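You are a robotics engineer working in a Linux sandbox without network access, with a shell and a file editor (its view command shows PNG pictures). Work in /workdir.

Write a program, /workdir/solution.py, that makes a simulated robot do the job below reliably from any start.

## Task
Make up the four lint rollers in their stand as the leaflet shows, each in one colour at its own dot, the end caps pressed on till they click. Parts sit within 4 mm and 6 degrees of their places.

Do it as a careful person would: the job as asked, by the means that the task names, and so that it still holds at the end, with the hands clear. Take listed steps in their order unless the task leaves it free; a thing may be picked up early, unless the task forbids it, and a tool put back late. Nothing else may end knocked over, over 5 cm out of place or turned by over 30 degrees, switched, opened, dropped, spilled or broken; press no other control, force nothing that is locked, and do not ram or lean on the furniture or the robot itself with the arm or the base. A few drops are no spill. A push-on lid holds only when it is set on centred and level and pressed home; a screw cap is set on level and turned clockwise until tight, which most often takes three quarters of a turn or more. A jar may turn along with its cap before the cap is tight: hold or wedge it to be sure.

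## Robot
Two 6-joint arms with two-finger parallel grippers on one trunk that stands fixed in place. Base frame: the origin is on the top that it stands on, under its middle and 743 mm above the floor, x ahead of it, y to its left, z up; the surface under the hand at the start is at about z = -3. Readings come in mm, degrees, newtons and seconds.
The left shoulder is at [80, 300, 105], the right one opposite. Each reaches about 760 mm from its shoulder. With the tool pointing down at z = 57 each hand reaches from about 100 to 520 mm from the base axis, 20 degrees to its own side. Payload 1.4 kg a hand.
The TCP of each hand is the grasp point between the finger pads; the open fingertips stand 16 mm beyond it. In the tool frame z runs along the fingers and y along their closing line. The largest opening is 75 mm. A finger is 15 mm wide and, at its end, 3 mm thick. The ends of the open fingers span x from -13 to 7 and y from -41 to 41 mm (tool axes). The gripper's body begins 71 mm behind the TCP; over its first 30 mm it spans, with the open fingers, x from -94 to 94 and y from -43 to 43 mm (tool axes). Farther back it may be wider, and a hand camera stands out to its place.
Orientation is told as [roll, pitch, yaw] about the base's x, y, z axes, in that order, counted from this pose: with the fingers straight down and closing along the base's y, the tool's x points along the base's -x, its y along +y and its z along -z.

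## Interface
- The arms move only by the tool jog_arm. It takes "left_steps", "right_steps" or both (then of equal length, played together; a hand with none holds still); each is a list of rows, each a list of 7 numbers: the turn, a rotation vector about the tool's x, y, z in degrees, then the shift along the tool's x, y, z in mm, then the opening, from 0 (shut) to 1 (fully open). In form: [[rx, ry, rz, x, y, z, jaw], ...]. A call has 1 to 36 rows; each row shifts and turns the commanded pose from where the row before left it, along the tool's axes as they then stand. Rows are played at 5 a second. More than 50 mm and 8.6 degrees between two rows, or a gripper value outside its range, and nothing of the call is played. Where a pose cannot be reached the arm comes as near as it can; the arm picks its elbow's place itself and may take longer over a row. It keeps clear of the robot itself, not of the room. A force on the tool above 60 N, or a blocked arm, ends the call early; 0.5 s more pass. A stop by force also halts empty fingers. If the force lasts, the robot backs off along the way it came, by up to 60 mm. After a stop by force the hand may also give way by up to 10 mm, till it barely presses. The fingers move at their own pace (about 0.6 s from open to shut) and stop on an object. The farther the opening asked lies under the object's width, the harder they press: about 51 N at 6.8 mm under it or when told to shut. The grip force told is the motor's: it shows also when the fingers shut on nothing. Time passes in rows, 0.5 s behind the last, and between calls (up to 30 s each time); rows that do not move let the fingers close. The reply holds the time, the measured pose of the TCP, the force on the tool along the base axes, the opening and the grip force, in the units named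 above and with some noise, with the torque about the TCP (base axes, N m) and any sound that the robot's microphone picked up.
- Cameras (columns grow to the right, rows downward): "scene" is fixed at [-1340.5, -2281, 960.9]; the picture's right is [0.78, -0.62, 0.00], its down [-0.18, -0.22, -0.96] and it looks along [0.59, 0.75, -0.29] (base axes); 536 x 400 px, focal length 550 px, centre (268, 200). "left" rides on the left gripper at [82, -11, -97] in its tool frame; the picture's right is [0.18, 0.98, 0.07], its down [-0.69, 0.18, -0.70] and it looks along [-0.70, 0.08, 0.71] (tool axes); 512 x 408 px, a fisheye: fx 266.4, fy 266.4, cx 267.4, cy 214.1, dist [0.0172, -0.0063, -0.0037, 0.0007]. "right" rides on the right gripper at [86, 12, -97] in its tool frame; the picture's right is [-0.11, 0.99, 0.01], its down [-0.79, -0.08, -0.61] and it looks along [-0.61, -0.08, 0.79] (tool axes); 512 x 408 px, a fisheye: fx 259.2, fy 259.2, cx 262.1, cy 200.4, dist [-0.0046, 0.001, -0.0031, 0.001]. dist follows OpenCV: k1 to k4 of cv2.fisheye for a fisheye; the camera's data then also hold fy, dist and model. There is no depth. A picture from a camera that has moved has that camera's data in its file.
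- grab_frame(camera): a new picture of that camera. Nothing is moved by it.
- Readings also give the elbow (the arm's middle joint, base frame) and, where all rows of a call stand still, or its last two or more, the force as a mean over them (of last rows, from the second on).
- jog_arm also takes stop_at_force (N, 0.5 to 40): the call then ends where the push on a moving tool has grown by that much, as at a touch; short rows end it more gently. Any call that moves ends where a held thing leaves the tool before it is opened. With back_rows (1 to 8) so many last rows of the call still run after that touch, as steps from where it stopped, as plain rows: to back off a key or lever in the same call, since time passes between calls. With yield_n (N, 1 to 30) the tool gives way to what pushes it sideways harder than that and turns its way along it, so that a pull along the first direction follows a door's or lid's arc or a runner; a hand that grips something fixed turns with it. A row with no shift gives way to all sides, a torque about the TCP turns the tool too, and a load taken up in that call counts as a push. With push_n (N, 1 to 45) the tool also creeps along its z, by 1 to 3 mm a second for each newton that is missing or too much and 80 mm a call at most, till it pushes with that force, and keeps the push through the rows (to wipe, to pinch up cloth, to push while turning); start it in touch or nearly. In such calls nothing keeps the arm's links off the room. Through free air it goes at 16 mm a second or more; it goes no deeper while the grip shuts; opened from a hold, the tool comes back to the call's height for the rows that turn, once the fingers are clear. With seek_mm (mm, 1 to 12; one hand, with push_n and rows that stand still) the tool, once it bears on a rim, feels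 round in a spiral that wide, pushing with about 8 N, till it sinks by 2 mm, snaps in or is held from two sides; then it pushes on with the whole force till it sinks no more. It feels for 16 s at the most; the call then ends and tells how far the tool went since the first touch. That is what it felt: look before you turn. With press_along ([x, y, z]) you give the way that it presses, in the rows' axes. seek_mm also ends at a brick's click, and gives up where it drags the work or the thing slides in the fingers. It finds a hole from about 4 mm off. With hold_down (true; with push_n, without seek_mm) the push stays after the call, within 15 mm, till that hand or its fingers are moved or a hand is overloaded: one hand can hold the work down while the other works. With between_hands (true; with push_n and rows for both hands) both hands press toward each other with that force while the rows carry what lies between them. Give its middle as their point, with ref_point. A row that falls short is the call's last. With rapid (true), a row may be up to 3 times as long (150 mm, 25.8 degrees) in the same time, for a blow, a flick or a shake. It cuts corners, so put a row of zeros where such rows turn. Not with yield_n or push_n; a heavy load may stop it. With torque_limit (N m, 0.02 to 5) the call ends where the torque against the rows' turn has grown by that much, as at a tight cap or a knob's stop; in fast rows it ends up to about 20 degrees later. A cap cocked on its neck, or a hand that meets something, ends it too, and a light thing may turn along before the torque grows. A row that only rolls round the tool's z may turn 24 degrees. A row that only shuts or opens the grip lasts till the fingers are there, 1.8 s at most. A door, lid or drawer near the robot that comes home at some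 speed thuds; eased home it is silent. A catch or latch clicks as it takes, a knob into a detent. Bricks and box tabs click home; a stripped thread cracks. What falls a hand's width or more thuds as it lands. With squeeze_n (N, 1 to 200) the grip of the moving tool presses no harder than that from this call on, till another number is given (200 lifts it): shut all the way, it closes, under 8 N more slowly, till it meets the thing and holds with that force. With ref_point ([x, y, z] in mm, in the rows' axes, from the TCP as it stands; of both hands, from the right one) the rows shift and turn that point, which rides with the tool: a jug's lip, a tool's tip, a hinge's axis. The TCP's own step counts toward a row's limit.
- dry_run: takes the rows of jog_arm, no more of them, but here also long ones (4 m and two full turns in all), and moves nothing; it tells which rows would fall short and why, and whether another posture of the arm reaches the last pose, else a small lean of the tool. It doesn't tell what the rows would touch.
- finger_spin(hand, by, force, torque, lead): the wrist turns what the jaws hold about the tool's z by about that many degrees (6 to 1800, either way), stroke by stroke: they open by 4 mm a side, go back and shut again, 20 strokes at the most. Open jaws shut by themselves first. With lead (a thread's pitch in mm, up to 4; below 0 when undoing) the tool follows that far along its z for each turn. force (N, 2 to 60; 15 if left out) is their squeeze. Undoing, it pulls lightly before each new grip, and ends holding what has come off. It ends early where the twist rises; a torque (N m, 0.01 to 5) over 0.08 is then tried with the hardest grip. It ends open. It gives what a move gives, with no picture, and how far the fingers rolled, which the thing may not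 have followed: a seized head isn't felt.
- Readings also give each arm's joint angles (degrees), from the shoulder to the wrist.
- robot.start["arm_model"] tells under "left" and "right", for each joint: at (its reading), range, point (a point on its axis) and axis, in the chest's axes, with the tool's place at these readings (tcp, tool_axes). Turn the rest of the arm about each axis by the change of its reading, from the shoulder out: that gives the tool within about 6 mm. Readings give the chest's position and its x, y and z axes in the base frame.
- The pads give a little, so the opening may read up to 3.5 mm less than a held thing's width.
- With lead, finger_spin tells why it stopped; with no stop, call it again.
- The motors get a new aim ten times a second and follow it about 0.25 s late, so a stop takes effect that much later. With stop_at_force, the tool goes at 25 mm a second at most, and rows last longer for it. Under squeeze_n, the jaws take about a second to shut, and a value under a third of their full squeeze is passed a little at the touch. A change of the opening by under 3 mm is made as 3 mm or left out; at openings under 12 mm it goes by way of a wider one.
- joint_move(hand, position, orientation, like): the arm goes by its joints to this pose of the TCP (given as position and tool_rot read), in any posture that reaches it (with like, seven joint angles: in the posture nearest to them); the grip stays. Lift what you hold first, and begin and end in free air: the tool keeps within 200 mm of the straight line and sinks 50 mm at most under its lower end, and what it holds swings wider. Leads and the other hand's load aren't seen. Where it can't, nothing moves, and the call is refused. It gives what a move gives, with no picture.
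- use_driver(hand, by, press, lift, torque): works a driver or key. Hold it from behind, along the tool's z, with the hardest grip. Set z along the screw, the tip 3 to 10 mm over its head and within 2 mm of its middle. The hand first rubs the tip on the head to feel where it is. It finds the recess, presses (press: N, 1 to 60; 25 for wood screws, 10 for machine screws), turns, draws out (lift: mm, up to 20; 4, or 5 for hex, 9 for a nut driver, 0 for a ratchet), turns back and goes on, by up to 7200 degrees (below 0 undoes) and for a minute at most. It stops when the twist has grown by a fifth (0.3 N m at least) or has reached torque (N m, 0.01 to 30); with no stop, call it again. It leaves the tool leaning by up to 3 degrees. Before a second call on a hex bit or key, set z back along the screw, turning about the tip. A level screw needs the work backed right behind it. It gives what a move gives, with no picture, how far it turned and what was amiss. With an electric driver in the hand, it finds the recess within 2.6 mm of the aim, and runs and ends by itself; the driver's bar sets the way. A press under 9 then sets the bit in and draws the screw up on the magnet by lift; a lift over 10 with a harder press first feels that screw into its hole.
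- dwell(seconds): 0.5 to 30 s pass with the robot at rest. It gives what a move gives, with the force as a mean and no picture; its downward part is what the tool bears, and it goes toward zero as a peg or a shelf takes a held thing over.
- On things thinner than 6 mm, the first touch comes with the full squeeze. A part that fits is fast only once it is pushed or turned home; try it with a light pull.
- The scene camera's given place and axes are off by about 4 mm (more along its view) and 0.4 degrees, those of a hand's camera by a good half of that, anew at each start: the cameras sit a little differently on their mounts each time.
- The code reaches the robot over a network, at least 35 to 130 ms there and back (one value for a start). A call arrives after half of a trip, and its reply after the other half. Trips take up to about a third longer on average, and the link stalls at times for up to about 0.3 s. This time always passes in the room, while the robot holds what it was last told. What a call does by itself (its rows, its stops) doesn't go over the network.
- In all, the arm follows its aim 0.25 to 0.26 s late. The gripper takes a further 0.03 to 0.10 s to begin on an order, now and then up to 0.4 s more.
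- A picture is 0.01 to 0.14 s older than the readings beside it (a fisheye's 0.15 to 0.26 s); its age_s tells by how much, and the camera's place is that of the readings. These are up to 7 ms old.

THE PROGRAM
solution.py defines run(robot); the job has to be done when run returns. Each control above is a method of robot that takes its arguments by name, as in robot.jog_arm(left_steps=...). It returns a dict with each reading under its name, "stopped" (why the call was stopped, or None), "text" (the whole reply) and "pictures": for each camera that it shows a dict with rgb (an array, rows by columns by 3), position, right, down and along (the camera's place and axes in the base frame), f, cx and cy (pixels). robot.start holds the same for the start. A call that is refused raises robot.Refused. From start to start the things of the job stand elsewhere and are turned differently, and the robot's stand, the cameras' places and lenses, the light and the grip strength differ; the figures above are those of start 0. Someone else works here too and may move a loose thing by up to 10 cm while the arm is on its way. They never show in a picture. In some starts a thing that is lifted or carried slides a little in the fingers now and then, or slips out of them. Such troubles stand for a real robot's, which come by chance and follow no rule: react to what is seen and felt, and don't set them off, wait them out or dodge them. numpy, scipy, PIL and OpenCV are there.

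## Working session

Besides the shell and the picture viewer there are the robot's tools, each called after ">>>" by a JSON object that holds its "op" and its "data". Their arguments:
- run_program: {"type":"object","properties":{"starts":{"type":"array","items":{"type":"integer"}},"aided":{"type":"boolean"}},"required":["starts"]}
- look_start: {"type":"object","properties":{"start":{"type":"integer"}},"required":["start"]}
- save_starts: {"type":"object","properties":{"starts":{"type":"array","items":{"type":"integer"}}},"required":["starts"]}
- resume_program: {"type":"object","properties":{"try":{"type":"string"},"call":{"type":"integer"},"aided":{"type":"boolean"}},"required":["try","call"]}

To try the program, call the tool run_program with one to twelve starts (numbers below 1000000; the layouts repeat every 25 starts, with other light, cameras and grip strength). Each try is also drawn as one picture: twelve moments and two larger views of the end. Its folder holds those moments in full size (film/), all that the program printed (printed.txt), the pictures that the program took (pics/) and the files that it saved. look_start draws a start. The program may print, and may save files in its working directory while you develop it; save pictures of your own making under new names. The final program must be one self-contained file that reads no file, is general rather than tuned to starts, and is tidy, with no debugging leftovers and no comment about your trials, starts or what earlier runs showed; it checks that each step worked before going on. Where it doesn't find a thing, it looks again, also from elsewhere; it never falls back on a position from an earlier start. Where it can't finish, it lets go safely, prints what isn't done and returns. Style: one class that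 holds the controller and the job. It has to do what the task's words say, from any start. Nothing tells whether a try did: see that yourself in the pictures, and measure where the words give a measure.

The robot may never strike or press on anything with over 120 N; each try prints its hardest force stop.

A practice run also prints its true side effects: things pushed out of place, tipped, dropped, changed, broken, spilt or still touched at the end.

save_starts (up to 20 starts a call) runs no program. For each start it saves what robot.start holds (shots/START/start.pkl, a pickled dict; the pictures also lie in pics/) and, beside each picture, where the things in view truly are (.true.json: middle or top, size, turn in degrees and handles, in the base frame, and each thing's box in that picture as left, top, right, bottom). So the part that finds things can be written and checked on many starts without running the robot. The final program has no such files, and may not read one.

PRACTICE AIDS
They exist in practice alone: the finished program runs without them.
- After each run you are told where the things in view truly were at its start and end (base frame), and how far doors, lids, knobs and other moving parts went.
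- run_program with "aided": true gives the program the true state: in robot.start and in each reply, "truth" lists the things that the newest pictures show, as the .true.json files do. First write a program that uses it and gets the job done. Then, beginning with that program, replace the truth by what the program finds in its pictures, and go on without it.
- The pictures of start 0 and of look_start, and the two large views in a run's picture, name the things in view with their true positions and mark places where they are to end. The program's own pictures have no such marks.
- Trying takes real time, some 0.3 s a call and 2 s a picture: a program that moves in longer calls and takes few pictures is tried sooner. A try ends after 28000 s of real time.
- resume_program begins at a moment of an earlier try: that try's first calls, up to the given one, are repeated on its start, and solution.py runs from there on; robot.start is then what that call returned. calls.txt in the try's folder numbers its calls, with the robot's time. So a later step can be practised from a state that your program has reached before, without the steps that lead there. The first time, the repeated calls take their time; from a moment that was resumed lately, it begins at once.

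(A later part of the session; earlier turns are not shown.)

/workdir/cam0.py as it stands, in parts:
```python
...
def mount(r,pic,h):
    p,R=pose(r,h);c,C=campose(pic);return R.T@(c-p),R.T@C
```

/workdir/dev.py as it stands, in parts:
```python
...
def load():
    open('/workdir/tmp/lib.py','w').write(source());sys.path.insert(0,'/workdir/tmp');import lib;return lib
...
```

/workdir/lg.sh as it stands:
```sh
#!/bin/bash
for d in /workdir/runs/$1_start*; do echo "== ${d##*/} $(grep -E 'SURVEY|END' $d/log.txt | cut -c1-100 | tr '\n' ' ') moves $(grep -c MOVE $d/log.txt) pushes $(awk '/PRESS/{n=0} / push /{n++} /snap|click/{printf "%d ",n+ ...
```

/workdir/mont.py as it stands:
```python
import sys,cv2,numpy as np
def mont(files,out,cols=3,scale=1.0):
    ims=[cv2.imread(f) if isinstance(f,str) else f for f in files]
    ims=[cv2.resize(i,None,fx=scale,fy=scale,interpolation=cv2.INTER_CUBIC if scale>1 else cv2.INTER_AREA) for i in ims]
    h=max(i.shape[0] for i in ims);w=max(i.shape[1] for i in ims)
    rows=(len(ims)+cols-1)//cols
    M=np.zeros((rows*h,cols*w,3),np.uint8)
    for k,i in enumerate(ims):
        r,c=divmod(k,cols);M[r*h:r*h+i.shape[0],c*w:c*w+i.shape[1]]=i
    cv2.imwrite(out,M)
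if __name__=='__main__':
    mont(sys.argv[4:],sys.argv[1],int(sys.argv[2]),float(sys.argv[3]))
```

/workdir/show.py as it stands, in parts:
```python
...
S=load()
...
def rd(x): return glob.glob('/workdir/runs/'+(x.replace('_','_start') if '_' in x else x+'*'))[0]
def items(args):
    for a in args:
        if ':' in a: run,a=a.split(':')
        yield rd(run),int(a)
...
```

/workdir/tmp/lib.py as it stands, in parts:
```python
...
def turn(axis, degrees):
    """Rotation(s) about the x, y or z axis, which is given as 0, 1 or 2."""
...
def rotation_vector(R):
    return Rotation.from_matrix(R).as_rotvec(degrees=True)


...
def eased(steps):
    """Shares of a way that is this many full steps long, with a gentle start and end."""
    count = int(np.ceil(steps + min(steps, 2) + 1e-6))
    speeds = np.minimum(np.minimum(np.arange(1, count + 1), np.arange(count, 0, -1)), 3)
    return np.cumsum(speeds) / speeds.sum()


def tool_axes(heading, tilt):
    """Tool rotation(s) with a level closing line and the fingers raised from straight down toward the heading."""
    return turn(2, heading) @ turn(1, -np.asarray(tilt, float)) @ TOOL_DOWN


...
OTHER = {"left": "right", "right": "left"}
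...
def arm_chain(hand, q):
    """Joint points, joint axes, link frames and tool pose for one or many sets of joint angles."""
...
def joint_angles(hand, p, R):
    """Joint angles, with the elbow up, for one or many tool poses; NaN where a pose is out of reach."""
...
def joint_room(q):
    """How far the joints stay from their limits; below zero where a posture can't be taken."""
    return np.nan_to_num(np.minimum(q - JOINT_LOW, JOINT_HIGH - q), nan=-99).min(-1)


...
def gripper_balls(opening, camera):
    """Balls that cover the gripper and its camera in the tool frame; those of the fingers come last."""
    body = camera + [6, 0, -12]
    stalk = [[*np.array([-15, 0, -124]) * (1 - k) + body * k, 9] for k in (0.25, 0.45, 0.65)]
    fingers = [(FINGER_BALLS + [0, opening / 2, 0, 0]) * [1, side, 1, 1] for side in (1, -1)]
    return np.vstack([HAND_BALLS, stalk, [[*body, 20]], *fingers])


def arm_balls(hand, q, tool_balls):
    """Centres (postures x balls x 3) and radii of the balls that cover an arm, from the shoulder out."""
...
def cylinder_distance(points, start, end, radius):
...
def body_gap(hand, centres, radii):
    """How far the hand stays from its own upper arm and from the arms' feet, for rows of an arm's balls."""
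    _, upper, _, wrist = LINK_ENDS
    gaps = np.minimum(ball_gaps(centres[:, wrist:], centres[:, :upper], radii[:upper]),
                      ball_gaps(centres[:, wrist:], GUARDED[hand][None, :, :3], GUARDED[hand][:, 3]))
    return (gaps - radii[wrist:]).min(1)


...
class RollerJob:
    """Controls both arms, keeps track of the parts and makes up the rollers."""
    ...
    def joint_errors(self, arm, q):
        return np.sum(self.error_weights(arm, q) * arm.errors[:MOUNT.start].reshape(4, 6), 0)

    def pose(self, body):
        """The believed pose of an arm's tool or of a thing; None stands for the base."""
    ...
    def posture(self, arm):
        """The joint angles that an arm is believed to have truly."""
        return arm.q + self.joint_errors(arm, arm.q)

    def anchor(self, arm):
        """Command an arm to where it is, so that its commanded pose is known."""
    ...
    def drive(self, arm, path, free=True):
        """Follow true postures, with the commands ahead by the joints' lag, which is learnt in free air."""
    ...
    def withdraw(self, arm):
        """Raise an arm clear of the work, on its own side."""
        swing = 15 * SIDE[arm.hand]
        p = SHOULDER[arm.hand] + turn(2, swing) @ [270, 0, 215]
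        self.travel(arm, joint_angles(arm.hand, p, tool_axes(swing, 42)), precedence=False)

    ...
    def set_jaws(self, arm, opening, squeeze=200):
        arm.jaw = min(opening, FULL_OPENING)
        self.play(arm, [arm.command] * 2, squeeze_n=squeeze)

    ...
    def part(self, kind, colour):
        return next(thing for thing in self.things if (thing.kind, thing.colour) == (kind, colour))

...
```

```bash
cd /workdir && cat src/w_dev.py; cat fake.py | head -120; ls; ls runs | tail -30
```

```text
"""Kinematics-only stand-in for the robot, with perfect perception, to test planning."""
from dev import *
import json,os,traceback
S=load()
class Robot:
    class Refused(Exception): pass
    def __init__(s,start):
        s.start=start;s.r=dict(start);s.calls=s.rows=s.pics=0;s.width={'left':0,'right':0}
        s.P={h:(np.array(start[h+'_position']),S.Rotation.from_euler('xyz',start[h+'_tool_rot'],degrees=True).as_matrix()@S.TOOL_DOWN) for h in S.SIDE}
    def reply(s):
        s.calls+=1
        for h,(p,R) in s.P.items():
            s.r[h+'_position']=list(p);s.r[h+'_tool_rot']=list(S.Rotation.from_matrix(R@S.TOOL_DOWN).as_euler('xyz',degrees=True));s.r[h+'_mean force']=[0,0,0]
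        return dict(s.r,stopped=None,text='click')
    def joint_move(s,hand,position,orientation):
        s.P[hand]=(np.array(position),S.Rotation.from_euler('xyz',orientation,degrees=True).as_matrix()@S.TOOL_DOWN);return s.reply()
    def jog_arm(s,**k):
        json.dumps(k)
        for h in S.SIDE:
            for r in k.get(h+'_steps',[]):
                assert np.isfinite(r).all() and 0<=r[6]<=1
                p,R=s.P[h];s.P[h]=(p+R@r[3:6],R@S.rotation(r[:3]));s.r[h+'_opening']=max(75*r[6],s.width[h]);s.rows+=1
        return s.reply()
    def grab_frame(s,camera): return {'text':'','pictures':{camera:s.start['pictures'][camera]}}
def layout(n):
    T={}
    for f in glob.glob(f'/workdir/shots/{n}/pics/*.true.json'):
        d=json.load(open(f))
        for t in (d if isinstance(d,list) else d['things']): T[(t['name'],tuple(t['centre']))]=t
    return list(T.values())
class Job(S.RollerJob):
    def picture(s,arm): s.robot.pics+=1;return S.Record(arm=arm,palette=0)
    def fit_outline(s,*a): return None
    def study(s,v): v.seen={t.slot:True for t in s.things};return v
    def pick_up(s,arm,thing,picking): s.robot.width[arm.hand]=picking.width;super().pick_up(arm,thing,picking)
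    def map_bench(s,views):
        rng=np.random.default_rng(s.seed);T=layout(s.n);jit=s.seed>=25
        s.scale=rng.uniform(0.95,1.05);s.bare=np.ones(S.BENCH_GRID.shape[:2],np.float32)
        for t in T:
            n=t['name'].split();kind=n[-1];c=np.array(t['centre']);yaw=[v for k,v in t.items() if 'turn' in k or 'yaw' in k][0]
            x=[x for x in s.things if x.kind==kind and not x.rest and (n[0] not in S.COLOURS or x.colour==n[0])]
            if not x: continue
            x=x[0];foot=c*[1,1,0]+S.Z*s.bench
            if kind=='stand': x.order=[S.COLOURS[i] for i in rng.permutation(4)];s.put(x,'standing',None,foot,S.turn(2,yaw+180*rng.integers(2)),[1]*6)
            elif kind=='handle':
                ax=S.turn(2,yaw+90)@S.X;s.put(x,'lying',None,foot+S.Z*25*s.scale-ax*105*s.scale,S.align(S.Z,ax),[1]*6)
                s.trays.append((foot+S.Z*(25*s.scale-24),S.align(S.X,ax),np.array([130,45,18])))
            else: s.put(x,'standing',None,foot,np.eye(3),[1]*6)
        edge=max([455]+[max(h[0][0],h[1][0])+h[2]+22 for x in s.located() if -390<x.p[1]<40 for h in s.hulls(x)])
        s.boxes=[(np.array([edge,-170,s.bench])+S.turn(1,31)@[60,0,175],S.turn(1,31),np.array([60,220,175])),(np.array([830,0,0]),np.eye(3),np.array([100,900,600]))]
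        for x in s.things:
            while not x.rest:
                p=np.array([rng.uniform(80,560),rng.uniform(-270,380),s.bench])
                if min(d(p[None]+5*S.Z,*sh)[0] for h in S.SIDE for d,sh,_ in s.surroundings(s.arms[h]).shapes)>42: s.put(x,'standing',None,p,np.eye(3),[1]*6)
def trial(seed,verbose=False):
    n=seed%25;rb=Robot(pickle.load(open(f'/workdir/shots/{n}/start.pkl','rb')));j=Job(rb);j.n,j.seed=n,seed;t=time.time();out=[]
    try:
        j.survey()
        for kind in S.ORDER:
            out.append('|')
            while j.lacking(kind) and len(out)<45:
                m=j.next_move(kind,j.lacking(kind));relay=m.seat.name is None or m.thing.colour not in (m.seat.name[1],'grey')
                out.append('%s%s%.1f'%('*'*relay,m.arm.hand[0],m.merit))
                if verbose: print(kind,out[-1],'lean %.0f h %.0f slide %d'%(S.angle_between(m.picking.R[:,2],-S.Z),m.picking.p[2],m.placing.slide),'%.1f'%m.picking.merit,m.picking.postures[0].round(),m.placing.postures[0].round())
                j.carry_out(m)
                if kind=='cap' and m.thing.seat:
                    if verbose: a,w=j.best_pressing(m.thing);print('press',a.hand,w.postures[0].round(),S.angle_between(w.R[:,2],-S.Z).round(),S.deflection(S.arm_chain(a.hand,w.postures[0]),j.pose(m.thing)[0],-30*S.Z))
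                    j.press_on(m.thing)
    except RuntimeError as e: out.append('FAIL '+str(e)+' @'+','.join(f.name for f in traceback.extract_tb(e.__traceback__)[1:]))
    print(seed,'%.0fs'%(time.time()-t),rb.calls,rb.rows,' '.join(out),flush=True);return j
if __name__=='__main__':
    for a in sys.argv[1:]: trial(int(a),len(sys.argv)==2)
base.py
build.py
cam0.py
dev.py
dr.py
e1.py
ed.py
fake.py
kfit.py
kfit2.py
kin0.py
lay.py
lg.sh
main.py
mk.sh
mont.py
ortho.py
pics
runs
sfm.py
shots
show.py
slides.py
smoke.py
solution.py
src
start0
t1.py
t10.py
t11.py
t12.py
t13.py
t14.py
t15.py
t16.py
t17.py
t18.py
t19.py
t2.py
t20.py
t21.py
t22.py
t23.py
t24.py
t25.py
t26.py
t27.py
t28.py
t29.py
t3.py
t30.py
t31.py
t32.py
t33.py
t34.py
t35.py
t36.py
t37.py
t38.py
t39.py
t4.py
t5.py
t6.py
t7.py
t8.py
t9.py
tmp
tt.sh
w_dev.py
w_fr.py
w_guard.py
w_lag.py
w_survey.py
why.py
zoom.py
011_start0
012_start0
014_start1
015_start1
015_start2
016_start1
016_start2
017_start1
018_start1
019_start1
020_start1
021_start1
022_start0
022_start2
022_start4
022_start5
023_start5
024_start0
024_start2
024_start4
024_start5
025_start5
026_start10
026_start11
026_start12
026_start13
026_start5
026_start7
026_start8
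026_start9cat: src/w_dev.py: No such file or directory
```

```bash
cd /workdir && ./lg.sh 026 30; cat why.py; cat show.py
```

```text
== 026_start10 82 SURVEY bench -7.0 scale 0.960 missing [] 971 END real=1814  moves 20 pushes 4 5 4 5 
== 026_start11 142 SURVEY bench -3.5 scale 1.021 missing [] 1262 END real=2457  moves 23 pushes 6 8 8 7 
557 SETBACK the blue ring is not where it was ['pick_up']
== 026_start12 82 SURVEY bench -7.7 scale 0.964 missing [] 1126 END real=2026  moves 22 pushes 7 7 7 8 
127 SETBACK the red handle is not where it was ['pick_up']
== 026_start13 78 SURVEY bench -1.9 scale 0.956 missing [] 1133 END real=2025  moves 24 pushes 5 4 3 4 
765   !! jog_arm stopped in row 8 (right hand): the held thing left the tool
766 SETBACK stopped in row 8 (right hand): the held thing left the tool ['pick_up', 'glide', 'glide', 'drive', 'drive', 'play', 'play']
869 SETBACK the fingertips do not get to the orange cap ['press_on', 'press_on']
872 SETBACK the left arm was held up on its way ['press_on', 'press_on', 'travel']
900 SETBACK the blue cap is not where it was ['pick_up']
== 026_start5 79 SURVEY bench -8.0 scale 0.923 missing [] 1057 END real=1890  moves 21 pushes 7 6 5 7 
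== 026_start7 82 SURVEY bench -10.7 scale 0.897 missing [] 1062 END real=1977  moves 23 pushes 6 5 8 7 
326 SETBACK the orange ring is not where it was ['pick_up']
615   !! jog_arm right hand out of reach: row 3 (row 3: the arm would meet the robot's body; short by 3.0 mm and 0.0 degrees)
617   !! jog_arm right hand out of reach: row 2 (row 2: the arm would meet the robot's body; short by 7.0 mm and 1.0 degrees)
== 026_start8 78 SURVEY bench -8.6 scale 0.982 missing [] 1297 END real=2304  moves 22 pushes 3 2 3 2 
755 SETBACK the grey core does not go on ['set_down', 'engage']
== 026_start9 119 SURVEY bench -2.5 scale 0.932 missing [] 641 END real=843  moves 14 pushes 
472 SETBACK the left arm was held up on its way ['stand_by', 'viewpoint', 'travel']
593   !! jog_arm right hand out of reach: row 3 (row 3: the arm would meet the robot's body; short by 8.0 mm and 1.0 degrees)
595   !! jog_arm right hand out of reach: row 1 (row 1: the arm would meet the robot's body; short by 7.0 mm and 1.0 degrees)
597   !! jog_arm right hand out of reach: row 2 (row 2: the arm would meet the robot's body; short by 6.0 mm and 0.0 degrees)
599   !! jog_arm right hand out of reach: row 1 (row 1: the arm would meet the robot's body; short by 9.0 mm and 1.0 degrees)
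601   !! jog_arm right hand out of reach: row 1 (row 1: the arm would meet the robot's body; short by 8.0 mm and 1.0 degrees)
603   !! jog_arm right hand out of reach: row 1 (row 1: the arm would meet the robot's body; short by 8.0 mm and 1.0 degrees)
605   !! jog_arm right hand out of reach: row 1 (row 1: the arm would meet the robot's body; short by 4.0 mm and 0.0 degrees)
607 SETBACK the hand does not get to the green ring ['pick_up']
"""why.py run:n : each fit in a picture"""
from show import *
for d,n in items(sys.argv[1:]):
    j,v=at(d,n);old=j.fit_outline;o=[]
    def f(view,t,s):
        r=old(view,t,s)
        if r and r.share>0.25: o.append('%s%s(%s) %.2f/%.2f/%d S%.0f'%(t.colour[0],t.kind,t.seat[1][0] if t.seat else t.rest[0],r.support,r.share,r.count,j.surprise(*r.measurement)))
        return r
    j.fit_outline=f;P={t.slot:j.pose(t) for t in j.located()};e=v.arm.errors.copy();j.study(v);print(n,v.arm.hand,v.p.round(),v.arm.q.round(),'; '.join(o))
    print('   moved',*['%s%s %s %.1f'%(t.colour[0],t.kind,(j.pose(t)[0]-P[t.slot][0]).round(1),S.angle_between(j.pose(t)[1][:,2],P[t.slot][1][:,2])) for t in j.located() if S.length(j.pose(t)[0]-P[t.slot][0])>1],'play',v.arm.errors[S.PLAY],'off',v.arm.errors[S.OFFSET],'mount',v.arm.errors[S.MOUNT])
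"""show.py run:n ... : overlays of logged pictures (after studying them); run like 022_0; a bare n keeps the run"""
from dev import *
from mont import mont
import os
S=load()
def at(d,n,job=None):
    fs=sorted(glob.glob(d+'/v*.pkl'));f=min(fs,key=lambda f:abs(int(f[-8:-4])-n))
    st,h,pic=pickle.load(open(f,'rb'));j=S.RollerJob.__new__(S.RollerJob);vars(j).update(st);j.robot=S.Record(grab_frame=lambda camera:{'pictures':{camera:pic}})
    if not hasattr(j.arms[h],'palettes'):
        import t1
        job=job or t1.setup(d if os.path.exists(d+'/log.pkl') else rd('017_1'))[1]
        for k in j.arms: j.arms[k].palettes=getattr(job.arms[k],'palettes',[])
    for a in j.arms.values(): vars(a).setdefault('failures',[])
    return j,j.picture(j.arms[h])
def rd(x): return glob.glob('/workdir/runs/'+(x.replace('_','_start') if '_' in x else x+'*'))[0]
def items(args):
    for a in args:
        if ':' in a: run,a=a.split(':')
        yield rd(run),int(a)
if __name__=='__main__':
    k=float(os.environ.get('K',1.5));ims=[]
    for d,n in items(sys.argv[1:]):
        j,v=at(d,n);j.study(v);im=overlay(S,j,v,k)[int(float(os.environ.get('TOP',100))*k):].copy();cv2.putText(im,str(n),(5,20),0,0.7,(0,0,255),2);ims.append(im)
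    mont(ims,'tmp/a.png',min(len(ims),int(os.environ.get('C',2))),1)
```

```bash
cd /workdir && cat w_dev.py; cat dr.py; sed -n '/^46[0-9] \|^47[0-4] /p' runs/026_start9/log.txt | cut -c1-260
```

```text
import pickle,time,traceback,os
np.set_printoptions(precision=2,suppress=True,linewidth=200)
DR=[];SETBACKS=3;RESUME=None
class Proxy:
    def __init__(s,robot): s.r=robot;s.n=0;s.start=robot.start;s.Refused=robot.Refused
    def __getattr__(s,name):
        def call(**k):
            s.n+=1;r=getattr(s.r,name)(**k)
            extra=[l for l in r['text'].split('\n') if l and not l.startswith(('t:','left_','right_','chest','left joints','right joints','stops so'))] if name!='grab_frame' else []
            if extra: P('  !!',name,*extra)
            return r
        return call
def P(*a): print(RB.n,*a,file=LOG,flush=True)
def nm(t): return t.colour[0]+t.kind+(str(t.slot//6%4) if t.colour=='grey' else '')
class Dev(RollerJob):
    def picture(s,arm):
        pic=s.robot.grab_frame(camera=arm.hand)['pictures'][arm.hand];rb=s.robot;s.robot=Record(grab_frame=lambda camera:{'pictures':{camera:pic}})
        v=super().picture(arm);s.robot=rb;v.n=RB.n
        if len(SV)<22 and not RESUME:
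            SV.append(dict(h=arm.hand,r=s.reading,pic=pic,slack=arm.slack))
            if len(SV)==22: pickle.dump(dict(log=SV,start=RB.start),open('log.pkl','wb'))
        else: pickle.dump((s.state(False),arm.hand,pic),open('v%04d.pkl'%RB.n,'wb'))
        return v
    def state(s,full=True): return {k:v for k,v in vars(s).items() if k!='robot' and (full or k!='bare')}
    def survey(s):
        if RESUME:
            return
        super().survey();P('SURVEY bench %.1f scale %.3f'%(s.bench,s.scale),'missing',[nm(t) for t in s.things if not t.rest])
    def study(s,v):
        super().study(v);h=[a.held for a in s.arms.values() if a.held]
        P('  look',v.arm.hand,'seen',sum(x is True for x in v.seen.values()),'missed',*[nm(t) for t in s.things if v.seen.get(t.slot) is False],
          *([('| held',v.seen[h[0].slot]),h[0].p,h[0].R[:,2]] if h else []));return v
    def carry_out(s,m):
        pickle.dump(s.state(),open('c%04d.pkl'%RB.n,'wb'))
        P('MOVE t=%.0f real=%.0f'%(s.reading['t'],time.time()-T0),nm(m.thing),m.arm.hand,m.seat.name or m.seat.place,'merit %.1f lean %.0f h %.0f slide %d'%(m.merit,angle_between(m.picking.R[:,2],-Z),m.picking.p[2],m.placing.slide),m.thing.p.round(),m.placing.postures[0].round())
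        try: super().carry_out(m)
        except RuntimeError as e: P('SETBACK',e,[f.name for f in traceback.extract_tb(e.__traceback__)]);raise
        P(' placed',*s.offset_from(m.seat,m.thing),'tilt %.1f'%angle_between(s.pose(m.thing)[1][:,2],Z))
    def drive(s,arm,path,free=True):
        q0=arm.q.copy();super().drive(arm,path,free);DR.append((RB.n,arm.hand,arm.held and arm.held.kind,free,q0,path[-1]-s.joint_errors(arm,path[-1]),arm.command.copy(),arm.q.copy()))
    def push_down(s,arm):
        s.pushing=True;r=super().push_down(arm);s.pushing=False;return r
    def press_on(s,cap):
        pickle.dump(s.state(),open('c%04d.pkl'%RB.n,'wb'));P('PRESS',cap.colour)
        try: super().press_on(cap)
        except RuntimeError as e: P('SETBACK',e,[f.name for f in traceback.extract_tb(e.__traceback__)]);raise
    def play(s,arm,*a,**k):
        super().play(arm,*a,**k)
        if getattr(s,'pushing',0): p,R=s.read_pose(arm.hand);P('   push',(p+R@FINGERTIPS).round(1),s.reading[arm.hand+'_contact_force'],(arm.command-arm.q).round(1),arm.command[3].round())
    def set_jaws(s,arm,*a):
        super().set_jaws(arm,*a);P(' jaws',np.array(a),arm.opening,s.reading[arm.hand+'_gripper_force'])
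    def glide(s,arm,p,R,*a,**k):
        super().glide(arm,p,R,*a,**k);P('   glide',p.round(1),'err',(s.pose(arm)[0]-p).round(1),'F',s.reading[arm.hand+'_contact_force'])
    def offset_from(s,seat,thing):
        r=super().offset_from(seat,thing);P('    over mouth %.1f'%(r[0]-seat.entry),r[1][:2]);return r
def run(robot):
    global RB,LOG,SV,T0
    RB,LOG,SV,T0=Proxy(robot),open('log.txt','w'),[],time.time()
    if RESUME:
        import base64,zlib
        j=Dev.__new__(Dev);j.robot=RB;vars(j).update(pickle.loads(zlib.decompress(base64.b64decode(CKPT))));RB.n=int(RESUME[-8:-4])
        for t in j.things: vars(t).setdefault('home',False)
        P('RESUME',[j.read_pose(h)[0]-robot.start[h+'_position'] for h in SIDE if h+'_position' in robot.start])
    else: j=Dev(RB)
    try: j.run() if hasattr(j,'run') else j.work()
    except Exception as e: P(traceback.format_exc());print('EXC',repr(e))
    pickle.dump(j.state(),open('c%04d.pkl'%RB.n,'wb'));pickle.dump(DR,open('drives.pkl','wb'));P('END real=%.0f'%(time.time()-T0))
"""dr.py run n0 n1: logged drives"""
from show import *
for n,h,held,free,q0,goal,cmd,q in pickle.load(open(rd(sys.argv[1])+'/drives.pkl','rb')):
    if int(sys.argv[2])<=n<=int(sys.argv[3]): print(n,h,held,'goal',goal.round(),'cmd-goal',(cmd-goal).round(1),'q-goal',(q-goal).round(1))
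464   look left seen 5 missed ('| held', True) [ 5.7   0.45 19.62] [-0.42  0.   -0.91]
464     over mouth 17.4 [-1.48  0.68]
465    glide [130.1 -36.8  16.3] err [-0.1 -2.   2.6] F [-0.9, -0.3, 1.8]
466  jaws [62.52] 62.9 0.0
467    glide [134.2 -17.6  63. ] err [ 0.4 -0.8 -0.8] F [-1.3, -1.5, -2.3]
469   look left seen 6 missed
470   look right seen 5 missed gring
470     over mouth 0.0 [1.26 2.06]
470     over mouth 0.0 [1.26 2.06]
470  placed 0.01544160856350052 [1.26 2.06 0.  ] tilt 0.0
470 MOVE t=611 real=611 rring right ('ring', 'red') merit 3.6 lean 45 h 18 slide 10 [131. -38.  -3.] [ 21. -36.  48.  33.  -0.  -0.]
472 SETBACK the left arm was held up on its way ['carry_out', 'carry_out', 'stand_by', 'viewpoint', 'travel']
472 MOVE t=615 real=613 rring right ('ring', 'red') merit 3.6 lean 45 h 18 slide 10 [131. -38.  -3.] [ 21. -36.  48.  33.  -0.  -0.]
```

```bash
cd /workdir && export OMP_NUM_THREADS=1; python dr.py 026_9 470 476; grep -E "MOVE|SETB" runs/026_start9/log.txt | cut -c1-200; sed -n '/^58[5-9] \|^59[0-9] \|^60[0-9] /p' runs/026_start9/log.txt | cut -c1-200; cat t37.py t38.py w_guard.py
```

```text
471 left None goal [-41.  -1.   9.  90.  73.  71.] cmd-goal [ 0.4 -0.8 -0.9 -3.4  0.9  0.6] q-goal [-0.4 -1.   0.1 -5.4 -0.4 -1.6]
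473 left None goal [-36.  10. -10.  74.  66.  56.] cmd-goal [ 0.4  0.7 -0.9 -0.8 -0.7 -0.6] q-goal [-0.1 -0.  -0.1 -0.1 -0.1 -0.3]
474 left None goal [-36.  11. -12.  72.  64.  55.] cmd-goal [ 0.4  0.7 -0.9 -0.8 -0.7 -0.6] q-goal [-0.  -0.1  0.2 -0.2 -0.1 -0.5]
475 left None goal [-34.  20. -26.  62.  54.  48.] cmd-goal [ 0.4  0.8 -0.9 -1.1 -0.6 -0.6] q-goal [-0.4 -0.2 -0.3 -0.2 -0.  -0.3]
476 right None goal [ 96. -37.  41.  54.  -3.  13.] cmd-goal [-0.2 -0.4  0.6 -1.5 -0.3 -0.6] q-goal [ 0.5 -0.3 -0.2 -0.1  0.8  0.1]
119 MOVE t=138 real=154 rhandle right ('handle', 'orange') merit 2.2 lean 85 h 105 slide 0 [ 293. -394.   22.] [ 74.  -2.  63. -54.  49.   6.]
183 MOVE t=225 real=233 ghandle right ('handle', 'blue') merit 1.7 lean 90 h 105 slide 0 [ 294. -496.   22.] [ 74.  -4.  73. -68.  63.   1.]
224 MOVE t=282 real=288 rhandle left ('handle', 'red') merit 4.2 lean 65 h 64 slide 0 [114. -11.  12.] [-66.  27.  17. -18.  -7.  -4.]
283 MOVE t=358 real=368 ghandle right ('handle', 'green') merit 4.3 lean 65 h 64 slide 0 [38. -9. 11.] [ 54. -31.  70.  -5.  37.  22.]
325 MOVE t=415 real=419 ohandle right ('handle', 'orange') merit 3.4 lean 90 h 105 slide 0 [ 294. -445.   21.] [ 77.   6.  63. -67.  58.   1.]
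362 MOVE t=469 real=471 bhandle right ('handle', 'blue') merit 3.3 lean 85 h 105 slide 0 [ 292. -348.   22.] [ 70. -16.  72. -47.  53.   8.]
400 MOVE t=518 real=517 bring left ('ring', 'blue') merit 3.4 lean 35 h 19 slide 30 [531. 178.  -3.] [-54.  12.   1.  44.  12.  18.]
441 MOVE t=567 real=570 rring left [130. -40.   0.] merit 2.6 lean 25 h 19 slide 0 [406. 214.  -3.] [-76.   9.  31.  27.  11.  24.]
470 MOVE t=611 real=611 rring right ('ring', 'red') merit 3.6 lean 45 h 18 slide 10 [131. -38.  -3.] [ 21. -36.  48.  33.  -0.  -0.]
472 SETBACK the left arm was held up on its way ['carry_out', 'carry_out', 'stand_by', 'viewpoint', 'travel']
472 MOVE t=615 real=613 rring right ('ring', 'red') merit 3.6 lean 45 h 18 slide 10 [131. -38.  -3.] [ 21. -36.  48.  33.  -0.  -0.]
511 MOVE t=662 real=668 oring right [ 130. -100.    0.] merit -1.1 lean 10 h 19 slide 0 [ 173. -290.   -3.] [71. -8. 46. 41.  0.  0.]
541 MOVE t=704 real=708 oring left ('ring', 'orange') merit 3.7 lean 45 h 18 slide 10 [ 128. -102.   -3.] [-52. -11.  34.  22.   0.  -0.]
585 MOVE t=762 real=777 gring right ('ring', 'green') merit 0.3 lean 45 h 18 slide 10 [ 73. 162.  -3.] [ 40. -27.  44.  30.  12.  13.]
607 SETBACK the hand does not get to the green ring ['carry_out', 'carry_out', 'pick_up']
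607 MOVE t=789 real=796 gcore3 left [ 130. -100.    0.] merit 4.4 lean 42 h 56 slide 0 [181.  48.  -2.] [-80.   6.  32.   9.   0.   0.]
585   look right seen 14 missed
585     over mouth -112.6 [-0.16  0.  ]
585     over mouth -112.6 [-0.16  0.  ]
585  placed -0.041927302223897046 [-0.16  0.    0.  ] tilt 0.3
585 MOVE t=762 real=777 gring right ('ring', 'green') merit 0.3 lean 45 h 18 slide 10 [ 73. 162.  -3.] [ 40. -27.  44.  30.  12.  13.]
592   look right seen 2 missed
593   !! jog_arm right hand out of reach, approached as far as the arm can: row 3 (row 3: the arm would meet the robot's body; short by 8.0 mm and 1.0 degrees)
594    glide [ 74.6 152.5  25.3] err [ -2.8 -22.3  12.7] F [0.1, -0.6, 0.1]
595   !! jog_arm right hand out of reach, approached as far as the arm can: row 1 (row 1: the arm would meet the robot's body; short by 7.0 mm and 1.0 degrees)
596    glide [ 74.6 152.5  25.3] err [ -2.4 -22.6  12.6] F [-0.9, -0.1, -0.4]
597   !! jog_arm right hand out of reach, approached as far as the arm can: row 2 (row 2: the arm would meet the robot's body; short by 6.0 mm and 0.0 degrees)
598    glide [ 74.6 152.5  25.3] err [ -2.4 -20.3  12.5] F [-0.4, -0.1, 0.4]
599   !! jog_arm right hand out of reach, approached as far as the arm can: row 1 (row 1: the arm would meet the robot's body; short by 9.0 mm and 1.0 degrees)
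600    glide [ 74.6 152.5  25.3] err [ -2.5 -20.4  12.5] F [0.9, 0.0, -0.8]
601   !! jog_arm right hand out of reach, approached as far as the arm can: row 1 (row 1: the arm would meet the robot's body; short by 8.0 mm and 1.0 degrees)
602    glide [ 74.6 152.5  25.3] err [ -2.5 -20.4  12.4] F [0.4, -0.1, 0.9]
603   !! jog_arm right hand out of reach, approached as far as the arm can: row 1 (row 1: the arm would meet the robot's body; short by 8.0 mm and 1.0 degrees)
604    glide [ 74.6 152.5  25.3] err [ -2.5 -20.4  12.5] F [0.5, 0.6, 0.5]
605   !! jog_arm right hand out of reach, approached as far as the arm can: row 1 (row 1: the arm would meet the robot's body; short by 4.0 mm and 0.0 degrees)
606    glide [ 74.6 152.5  25.3] err [ -1.9 -20.4  12.3] F [0.9, 0.0, 0.3]
607    glide [ 79.3 120.4  50.8] err [-0.7  1.3  0.6] F [-0.3, 3.2, -0.2]
607 SETBACK the hand does not get to the green ring ['carry_out', 'carry_out', 'pick_up']
607 MOVE t=789 real=796 gcore3 left [ 130. -100.    0.] merit 4.4 lean 42 h 56 slide 0 [181.  48.  -2.] [-80.   6.  32.   9.   0.   0.]
from dev import *
import re,collections
S=load()
out,m=pickle.load(open('runs/025_start5/guard.pkl','rb'))
if __name__=='__main__':
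  C=collections.Counter(re.sub(r'(row )?-?\d+(\.\d+)?,? ?','',t)[10:230] for *_,t in out)
  for k,v in C.most_common(9): print(v,k)
def label(t):
    if 'every row is in reach' in t: return 0
    if 'no clear posture' in t: return 1
    rows=re.search(r'short: row ([\d, ]+)',t)
    return 0 if rows and '5' not in rows.group(1) else -1
D=[]
for hand,base,q,jaw,t in out:
    if label(t)>=0:
        c,r=S.arm_balls(hand,q[None],S.gripper_balls(75*jaw,m[hand][0][0]));ch=S.arm_chain(hand,q)
        own=(S.ball_gaps(c[:,14:],c[:,:6],r[:6])-r[14:]).min();foot=(S.box_distance(c[0,14:],S.SHOULDER[base]*[1,1,0],np.eye(3),S.GUARDED_HALF)-r[14:]).min()
        D.append(S.Record(hand=hand,base=base,q=q,jaw=jaw,y=label(t),own=own,foot=foot,p=ch.p-S.SHOULDER[base]*[1,1,0],R=ch.R,c=c[0]-S.SHOULDER[base]*[1,1,0],r=r))
if __name__=='__main__':
  for same in (True,False):
    for jaw in (1,0.7):
        d=[x for x in D if (x.hand==x.base)==same and x.jaw==jaw and x.own>8]
        print(same,jaw,'foot',*['%d:%d/%d'%(g,sum(x.y for x in d if g<=x.foot<g+4),sum(1 for x in d if g<=x.foot<g+4)) for g in range(-28,16,4)])
  d=[x for x in D if x.foot>8];print('own',*['%d:%d/%d'%(g,sum(x.y for x in d if g<=x.own<g+4),sum(1 for x in d if g<=x.own<g+4)) for g in range(-28,16,4)])
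  # free space carved by the accepted poses: lowest z reached over each cell
  pts=[]
  for x in D:
    if x.y==0:
        for piece in S.gripper_pieces(75)[:4]:
            w=np.random.dirichlet(np.ones(len(piece))*0.15,250);pts.append((w@piece)@x.R.T+x.p)
  P=np.vstack(pts);P[:,1]=abs(P[:,1]);print('x\\y',*['%4d'%y for y in range(0,150,8)])
  for a in range(-48,96,8): print('%3d'%a,*['%4d'%min(P[(abs(P[:,0]-a)<4)&(abs(P[:,1]-y)<4),2].min(initial=999),999) for y in range(0,150,8)])
from t37 import *
from scipy.optimize import minimize
def cap(c,h,z): return S.length(c-np.stack([0*c[...,0],np.clip(c[...,1],-h,h),0*c[...,0]+z],-1))
for same in (True,False):
  for usejaw in (0,1):
    d=[x for x in D if (x.hand==x.base)==same and x.own>8];y=np.array([x.y for x in d])
    C=np.array([x.c[14:] if usejaw else S.arm_balls(x.hand,x.q[None],S.gripper_balls(75,m[x.hand][0][0]))[0][0,14:]-S.SHOULDER[x.base]*[1,1,0] for x in d]);r=d[0].r[14:]
    col=(S.cylinder_distance(C,0*S.Z,155*S.Z,65)-r).min(1);k=col>(-99 if same else 5);C,y=C[k],y[k]
    g=lambda v:(cap(C,v[0],v[1])-r).min(1)-v[2]
    f=lambda v:np.sum(-np.log(0.01+0.98/(1+np.exp(np.clip((2*y-1)*g(v)/2,-40,40)))))
    v=minimize(f,[80,25,34],method='Nelder-Mead');G=g(v.x)
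    print(same,usejaw,v.x,round(v.fun),*['%d:%d/%d'%(a,y[(G>=a)&(G<a+3)].sum(),((G>=a)&(G<a+3)).sum()) for a in range(-12,18,3)])

import pickle,time
def run(robot):
    j=RollerJob(robot);rng=np.random.default_rng(2);out=[];t0=time.time()
    for a in j.arms.values():
        j.anchor(a);j.drive(a,j.posture(a)-eased(1)[:,None]*[0,3,3,0,0,0]);j.withdraw(a)
    for hand,count in (('right',1500),('left',900)):
        arm=j.arms[hand];N=300000
        for base,cnt in ((hand,count),(OTHER[hand],count//2)):
            p=SHOULDER[base]*[1,1,0]+turn(2,rng.uniform(-120,120,N))[...,0]*rng.uniform(70,240,N)[:,None];p[:,2]=rng.choice([0,0,0,5,40,60,80],N)+rng.uniform(-6,6,N)
            R=tool_axes(rng.uniform(-180,180,N),rng.uniform(-25,70,N));q=joint_angles(hand,p-R@FINGERTIPS,R);q=q[joint_room(q)>-3][:30000]
            c,r=arm_balls(hand,q,gripper_balls(75,arm.mount[0]))
            own=(ball_gaps(c[:,14:],c[:,:6],r[:6])-r[14:]).min(1)
            foot=(box_distance(c[:,14:],SHOULDER[base]*[1,1,0],np.eye(3),GUARDED_HALF)-r[14:]).min(1)
            mast=np.min([(cylinder_distance(c,*m)-r).min(1) for m in MAST],0)
            low=(c[...,2]-r)[:,2:].min(1)>-10;g=np.minimum(own,foot)
            sel=np.flatnonzero(low&(g<12)&(g>-28)&(mast>0))[:cnt];print(hand,base,len(sel))
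            for i in sel:
                if time.time()-t0>1100: break
                ch=arm_chain(hand,q[i]);top=q[i]-[0,3,8,0,0,0];path=np.vstack([np.linspace(arm.q,top,5)[1:],q[i]]);ch=arm_chain(hand,path);P,R=arm.aim;rows=[];jaw=float(rng.choice([1,1,0.7]))
                for a,B in zip(ch.p,ch.R):
                    sw,sh=rotation_vector(R.T@B).round(2),((a-P)@R).round(1);rows.append(np.r_[sw,sh,jaw].tolist());P,R=P+R@sh,R@rotation(sw)
                try: text=robot.dry_run(**{hand+'_steps':rows})['text']
                except Exception as e: text='REFUSED '+str(e)
                out.append((hand,base,q[i],jaw,text))
    pickle.dump((out,{h:(a.mount,a.q) for h,a in j.arms.items()}),open('guard.pkl','wb'));print(len(out),time.time()-t0)
```

```bash
cd /workdir && export OMP_NUM_THREADS=1; python dr.py 026_9 588 598; cat > t40.py <<'E'
from show import *
for run,n0,ns in (('026_9',585,(591,594,598)),('026_7',None,(613,616,618,619,620))):
    d=rd(run);cs=sorted(glob.glob(d+'/c*.pkl'));c=[x for x in cs if int(x[-8:-4])<=ns[0]][-1]
    j=S.RollerJob.__new__(S.RollerJob);vars(j).update(pickle.load(open(c,'rb')))
    for n,h,held,free,q0,goal,cmd,q in pickle.load(open(d+'/drives.pkl','rb')):
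        if n in ns:
          for name,qq in (('at',q),('goal',goal)):
            arm=j.arms[h];c,r=S.arm_balls(h,qq[None],S.gripper_balls(75,arm.mount[0]));ch=S.arm_chain(h,qq)
            print(run,n,h,name,ch.p.round(),qq.round(),'body',S.body_gap(h,c,r).round(1),'mast',[( (S.cylinder_distance(c[0],*m)-r).min().round(1),(S.cylinder_distance(c[0],*m)-r).argmin()) for m in S.MAST],'other q',j.arms[S.OTHER[h]].q.round())
E
python t40.py;  sed -n '/^61[0-9] /p' runs/026_start7/log.txt | cut -c1-160; python -c "
from dev import *
out,m=pickle.load(open('runs/025_start5/guard.pkl','rb'))
import collections,re
C=collections.Counter(re.sub(r'-?\d+(\.\d+)?','#',t)[:400] for *_,t in out)
for k,v in C.most_common(6): print(v,k)"
```

```text
588 right None goal [ 54. -11.  11.  45. -35. -30.] cmd-goal [-0.1  0.7  0.9 -1.3  0.7  0.9] q-goal [ 0.4 -0.6  0.3  0.2  0.1 -0.3]
589 right None goal [ 62.  -6.  15.  36. -30. -26.] cmd-goal [ 0.3  0.8  0.8 -1.3  0.8  0.7] q-goal [ 1.  -0.7  0.4 -0.   0.7 -0.2]
590 right None goal [ 87.   9.  31.   5. -10. -10.] cmd-goal [ 0.3  1.1  0.8 -1.3  0.8  0.7] q-goal [ 0.6  0.4  0.6 -0.9  0.2 -0.3]
594 right None goal [ 88.  18.  26.   1. -10.  -9.] cmd-goal [ 0.2 -5.8  4.3  1.5 -0.2 -0.9] q-goal [ 0.2 -5.8  4.2  1.6 -0.3 -0.9]
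596 right None goal [ 88.  18.  26.   1. -10.  -9.] cmd-goal [ 0.1 -5.8  4.3  1.5 -0.2 -0.9] q-goal [ 0.1 -5.8  4.3  1.5 -0.2 -0.9]
598 right None goal [ 88.  18.  26.   1. -10.  -9.] cmd-goal [ 0.1 -5.4  4.   1.4 -0.2 -0.8] q-goal [ 0.1 -5.5  4.   1.2 -0.2 -0.8]
026_9 594 right at [ 51. 135.  44.] [ 88.  12.  31.   2. -10. -10.] body [22.1] mast [(np.float64(-5.2), np.int64(29)), (np.float64(1.8), np.int64(29)), (np.float64(37.9), np.int64(11))] other q [-47. -19.  32.  38.   5.   6.]
026_9 594 right goal [ 53. 158.  31.] [ 88.  18.  26.   1. -10.  -9.] body [0.9] mast [(np.float64(-2.4), np.int64(29)), (np.float64(4.8), np.int64(29)), (np.float64(36.4), np.int64(11))] other q [-47. -19.  32.  38.   5.   6.]
026_9 598 right at [ 51. 137.  44.] [ 88.  12.  30.   2. -10. -10.] body [20.6] mast [(np.float64(-5.1), np.int64(29)), (np.float64(1.9), np.int64(29)), (np.float64(37.7), np.int64(11))] other q [-47. -19.  32.  38.   5.   6.]
026_9 598 right goal [ 53. 158.  31.] [ 88.  18.  26.   1. -10.  -9.] body [1.1] mast [(np.float64(-2.3), np.int64(29)), (np.float64(4.9), np.int64(29)), (np.float64(36.4), np.int64(11))] other q [-47. -19.  32.  38.   5.   6.]
026_7 616 right at [135. 232.  85.] [ 75.  43. -29.  49. -35. -48.] body [16.7] mast [(np.float64(146.5), np.int64(38)), (np.float64(139.0), np.int64(4)), (np.float64(122.2), np.int64(6))] other q [-60.   6.   0.  32.  19.  11.]
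026_7 616 right goal [133. 234.  81.] [ 75.  43. -29.  48. -35. -48.] body [11.8] mast [(np.float64(145.1), np.int64(38)), (np.float64(137.6), np.int64(4)), (np.float64(120.3), np.int64(6))] other q [-60.   6.   0.  32.  19.  11.]
026_7 618 right at [135. 233.  80.] [ 75.  43. -29.  48. -35. -48.] body [12.7] mast [(np.float64(145.8), np.int64(38)), (np.float64(137.8), np.int64(4)), (np.float64(121.1), np.int64(6))] other q [-60.   6.   0.  32.  19.  11.]
026_7 618 right goal [133. 234.  81.] [ 75.  43. -29.  48. -35. -48.] body [11.7] mast [(np.float64(145.0), np.int64(38)), (np.float64(137.6), np.int64(4)), (np.float64(120.3), np.int64(6))] other q [-60.   6.   0.  32.  19.  11.]
026_7 619 right at [132. 234.  81.] [ 75.  43. -29.  48. -34. -48.] body [11.9] mast [(np.float64(145.2), np.int64(38)), (np.float64(137.4), np.int64(4)), (np.float64(119.9), np.int64(6))] other q [-60.   6.   0.  32.  19.  11.]
026_7 619 right goal [131. 234.  81.] [ 75.  43. -29.  48. -35. -48.] body [11.1] mast [(np.float64(144.6), np.int64(38)), (np.float64(137.4), np.int64(4)), (np.float64(119.9), np.int64(6))] other q [-60.   6.   0.  32.  19.  11.]
611   look right seen 1 missed
612    glide [148.4 220.4  83.3] err [ 0.7 -1.1 -1.2] F [0.4, -1.0, 1.1]
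614   look right seen 1 missed
615   !! jog_arm right hand out of reach, approached as far as the arm can: row 3 (row 3: the arm would meet the robot's body; short by 3.0 mm and 0.0 degrees)
616    glide [142.3 227.4  72.9] err [ 2.2 -1.6  4.2] F [1.1, 0.2, -0.7]
617   !! jog_arm right hand out of reach, approached as far as the arm can: row 2 (row 2: the arm would meet the robot's body; short by 7.0 mm and 1.0 degrees)
618    glide [142.3 227.4  72.9] err [ 2.6 -0.4 -0.9] F [0.6, -0.9, 0.1]
619    glide [142.3 227.4  72.9] err [ 0.8 -0.1  0.4] F [0.3, -3.5, -1.5]
1342 every row is in reach
628 right hand would fall short: row # (row #: the arm would meet the robot's body; short by # mm and # degrees; no clear posture reaches the last pose from here; it does with the tool turned by [#, #, #] degrees about the base axes)
369 left hand would fall short: row # (row #: the arm would meet the robot's body; short by # mm and # degrees; no clear posture reaches the last pose from here; it does with the tool turned by [#, #, #] degrees about the base axes)
199 right hand would fall short: row # (row #: the arm would meet the robot's body; short by # mm and # degrees; no clear posture reaches the last pose from here)
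171 right hand would fall short: row #, # (row #: the arm would meet the other arm; short by # mm and # degrees; no clear posture reaches the last pose from here)
136 right hand would fall short: row #, # (row #: the arm would meet the other arm; short by # mm and # degrees; no clear posture reaches the last pose from here; it does with the tool turned by [#, #, #] degrees about the base axes)
```

```bash
cd /workdir && export OMP_NUM_THREADS=1; cat build.py; cat > t41.py <<'E'
from show import *
j=S.RollerJob.__new__(S.RollerJob);vars(j).update(pickle.load(open(rd('026_9')+'/c0585.pkl','rb')))
t=j.part('ring','green');p=j.pose(t)[0];Q=[]
for h,arm in j.arms.items():
    print(h,arm.errors[S.OFFSET])
    for lean in range(-30,65,5):
        for head in range(0,360,10):
            R=S.tool_axes(head,lean);tip=p+S.turn(2,head)@[-4*np.cos(2*lean*S.DEGREE),0,2]
            q=S.joint_angles(h,tip-R@S.FINGERTIPS,R)
            if S.joint_room(q)>-5:
                qr=q-j.joint_errors(arm,q);c,r=S.arm_balls(h,qr[None],S.gripper_balls(68,arm.mount[0]))
                Q.append((h,lean,head,qr.round(2).tolist()))
print(len(Q),sum(x[0]=='left' for x in Q))
open('w_g2.py','w').write('Q=%r\n'%Q+'''
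import pickle,time
def run(robot):
    j=RollerJob(robot);out=[]
    for a in j.arms.values():
        j.anchor(a);j.drive(a,j.posture(a)-eased(1)[:,None]*[0,3,3,0,0,0]);j.withdraw(a)
    for jaw in (75,56):
        for a in j.arms.values(): j.set_jaws(a,jaw)
        for hand,lean,head,q in Q:
            arm=j.arms[hand];ch=arm_chain(hand,q);P,R=arm.aim
            row=np.r_[rotation_vector(R.T@ch.R).round(2),((ch.p-P)@R).round(1),jaw/75].tolist()
            try: r=robot.dry_run(**{hand+'_steps':[row]});text=r['text']
            except Exception as e: text='REFUSED '+str(e)
            out.append((hand,lean,head,q,jaw,text))
    print(r.keys());pickle.dump(out,open('g2.pkl','wb'))
''')
E
python t41.py && python build.py w_g2.py
```

```text
import sys,dev
GUARD='''

import faulthandler as _fh
_run=run
def run(robot):
    f=open('watchdog.txt','w')
    class G:
        start=robot.start;Refused=robot.Refused
        def __getattr__(s,name):
            def call(**k):
                _fh.cancel_dump_traceback_later();r=getattr(robot,name)(**k);_fh.dump_traceback_later(240,exit=True,file=f);return r
            return call
    _fh.dump_traceback_later(240,exit=True,file=f)
    try: _run(G())
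    finally: _fh.cancel_dump_traceback_later()
'''
open('/workdir/solution.py','w').write(dev.source()+''.join(open(f).read() for f in sys.argv[1:])+(GUARD if sys.argv[1].startswith('w_') else ''))
left [-3.61 -0.43 -0.05 -6.59 -3.71 -5.23]
right [-2.4  -0.24  0.46 -0.55  0.48  0.01]
752 408
```

>>> {"op": "run_program", "data": {"starts": [9]}}

```text
start 9: the program ran to its end; ended at 98 s after 1514 calls; force stops 0; side effects: none; picture: runs/027_start9/film.png
truly, at the start (base frame, mm): roller stand middle [277.0, -86.0, 19.0], turned -82.0 degrees; orange roller handle middle [400.0, -430.0, 24.0], turned -87.0 degrees; orange guard ring middle [172.0, -284.0, 5.0], turned 32.0 degrees; roller core middle [237.0, 144.0, 48.0], turned 156.0 degrees; sticky refill middle [357.0, 105.0, 48.0], turned 34.0 degrees; blue roller handle middle [394.0, -331.0, 24.0], turned -86.0 degrees; blue guard ring middle [510.0, 199.0, 5.0], turned 159.0 degrees; roller core middle [397.0, -122.0, 48.0], turned -157.0 degrees; sticky refill middle [656.0, 204.0, 48.0], turned -49.0 degrees; green roller handle middle [403.0, -481.0, 24.0], turned -86.0 degrees; green guard ring middle [54.0, 163.0, 5.0], turned -44.0 degrees; roller core middle [166.0, 54.0, 48.0], turned -93.0 degrees; sticky refill middle [445.0, 330.0, 48.0], turned -49.0 degrees; red roller handle middle [397.0, -380.0, 24.0], turned -87.0 degrees; red guard ring middle [383.0, 231.0, 5.0], turned -45.0 degrees; roller core middle [319.0, 150.0, 48.0], turned 95.0 degrees
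truly, at the end (base frame, mm): roller stand middle [277.0, -86.0, 19.0], turned -82.0 degrees; orange roller handle middle [400.0, -430.0, 24.0], turned -87.0 degrees; orange guard ring middle [172.0, -284.0, 5.0], turned 32.0 degrees; roller core middle [237.0, 144.0, 48.0], turned 156.0 degrees; sticky refill middle [357.0, 105.0, 48.0], turned 34.0 degrees; blue roller handle middle [394.0, -331.0, 24.0], turned -86.0 degrees; blue guard ring middle [510.0, 199.0, 5.0], turned 159.0 degrees; roller core middle [397.0, -122.0, 48.0], turned -157.0 degrees; sticky refill middle [656.0, 204.0, 48.0], turned -49.0 degrees; green roller handle middle [403.0, -481.0, 24.0], turned -86.0 degrees; green guard ring middle [54.0, 163.0, 5.0], turned -44.0 degrees; sticky refill middle [445.0, 330.0, 48.0], turned -49.0 degrees; red roller handle middle [397.0, -380.0, 24.0], turned -87.0 degrees; red guard ring middle [383.0, 231.0, 5.0], turned -45.0 degrees; roller core middle [319.0, 150.0, 48.0], turned 95.0 degrees; sticky refill middle [271.0, 230.0, 48.0], turned 148.0 degrees
dict_keys(['stopped', 'text', 'right hand would fall short', 'pictures'])
```

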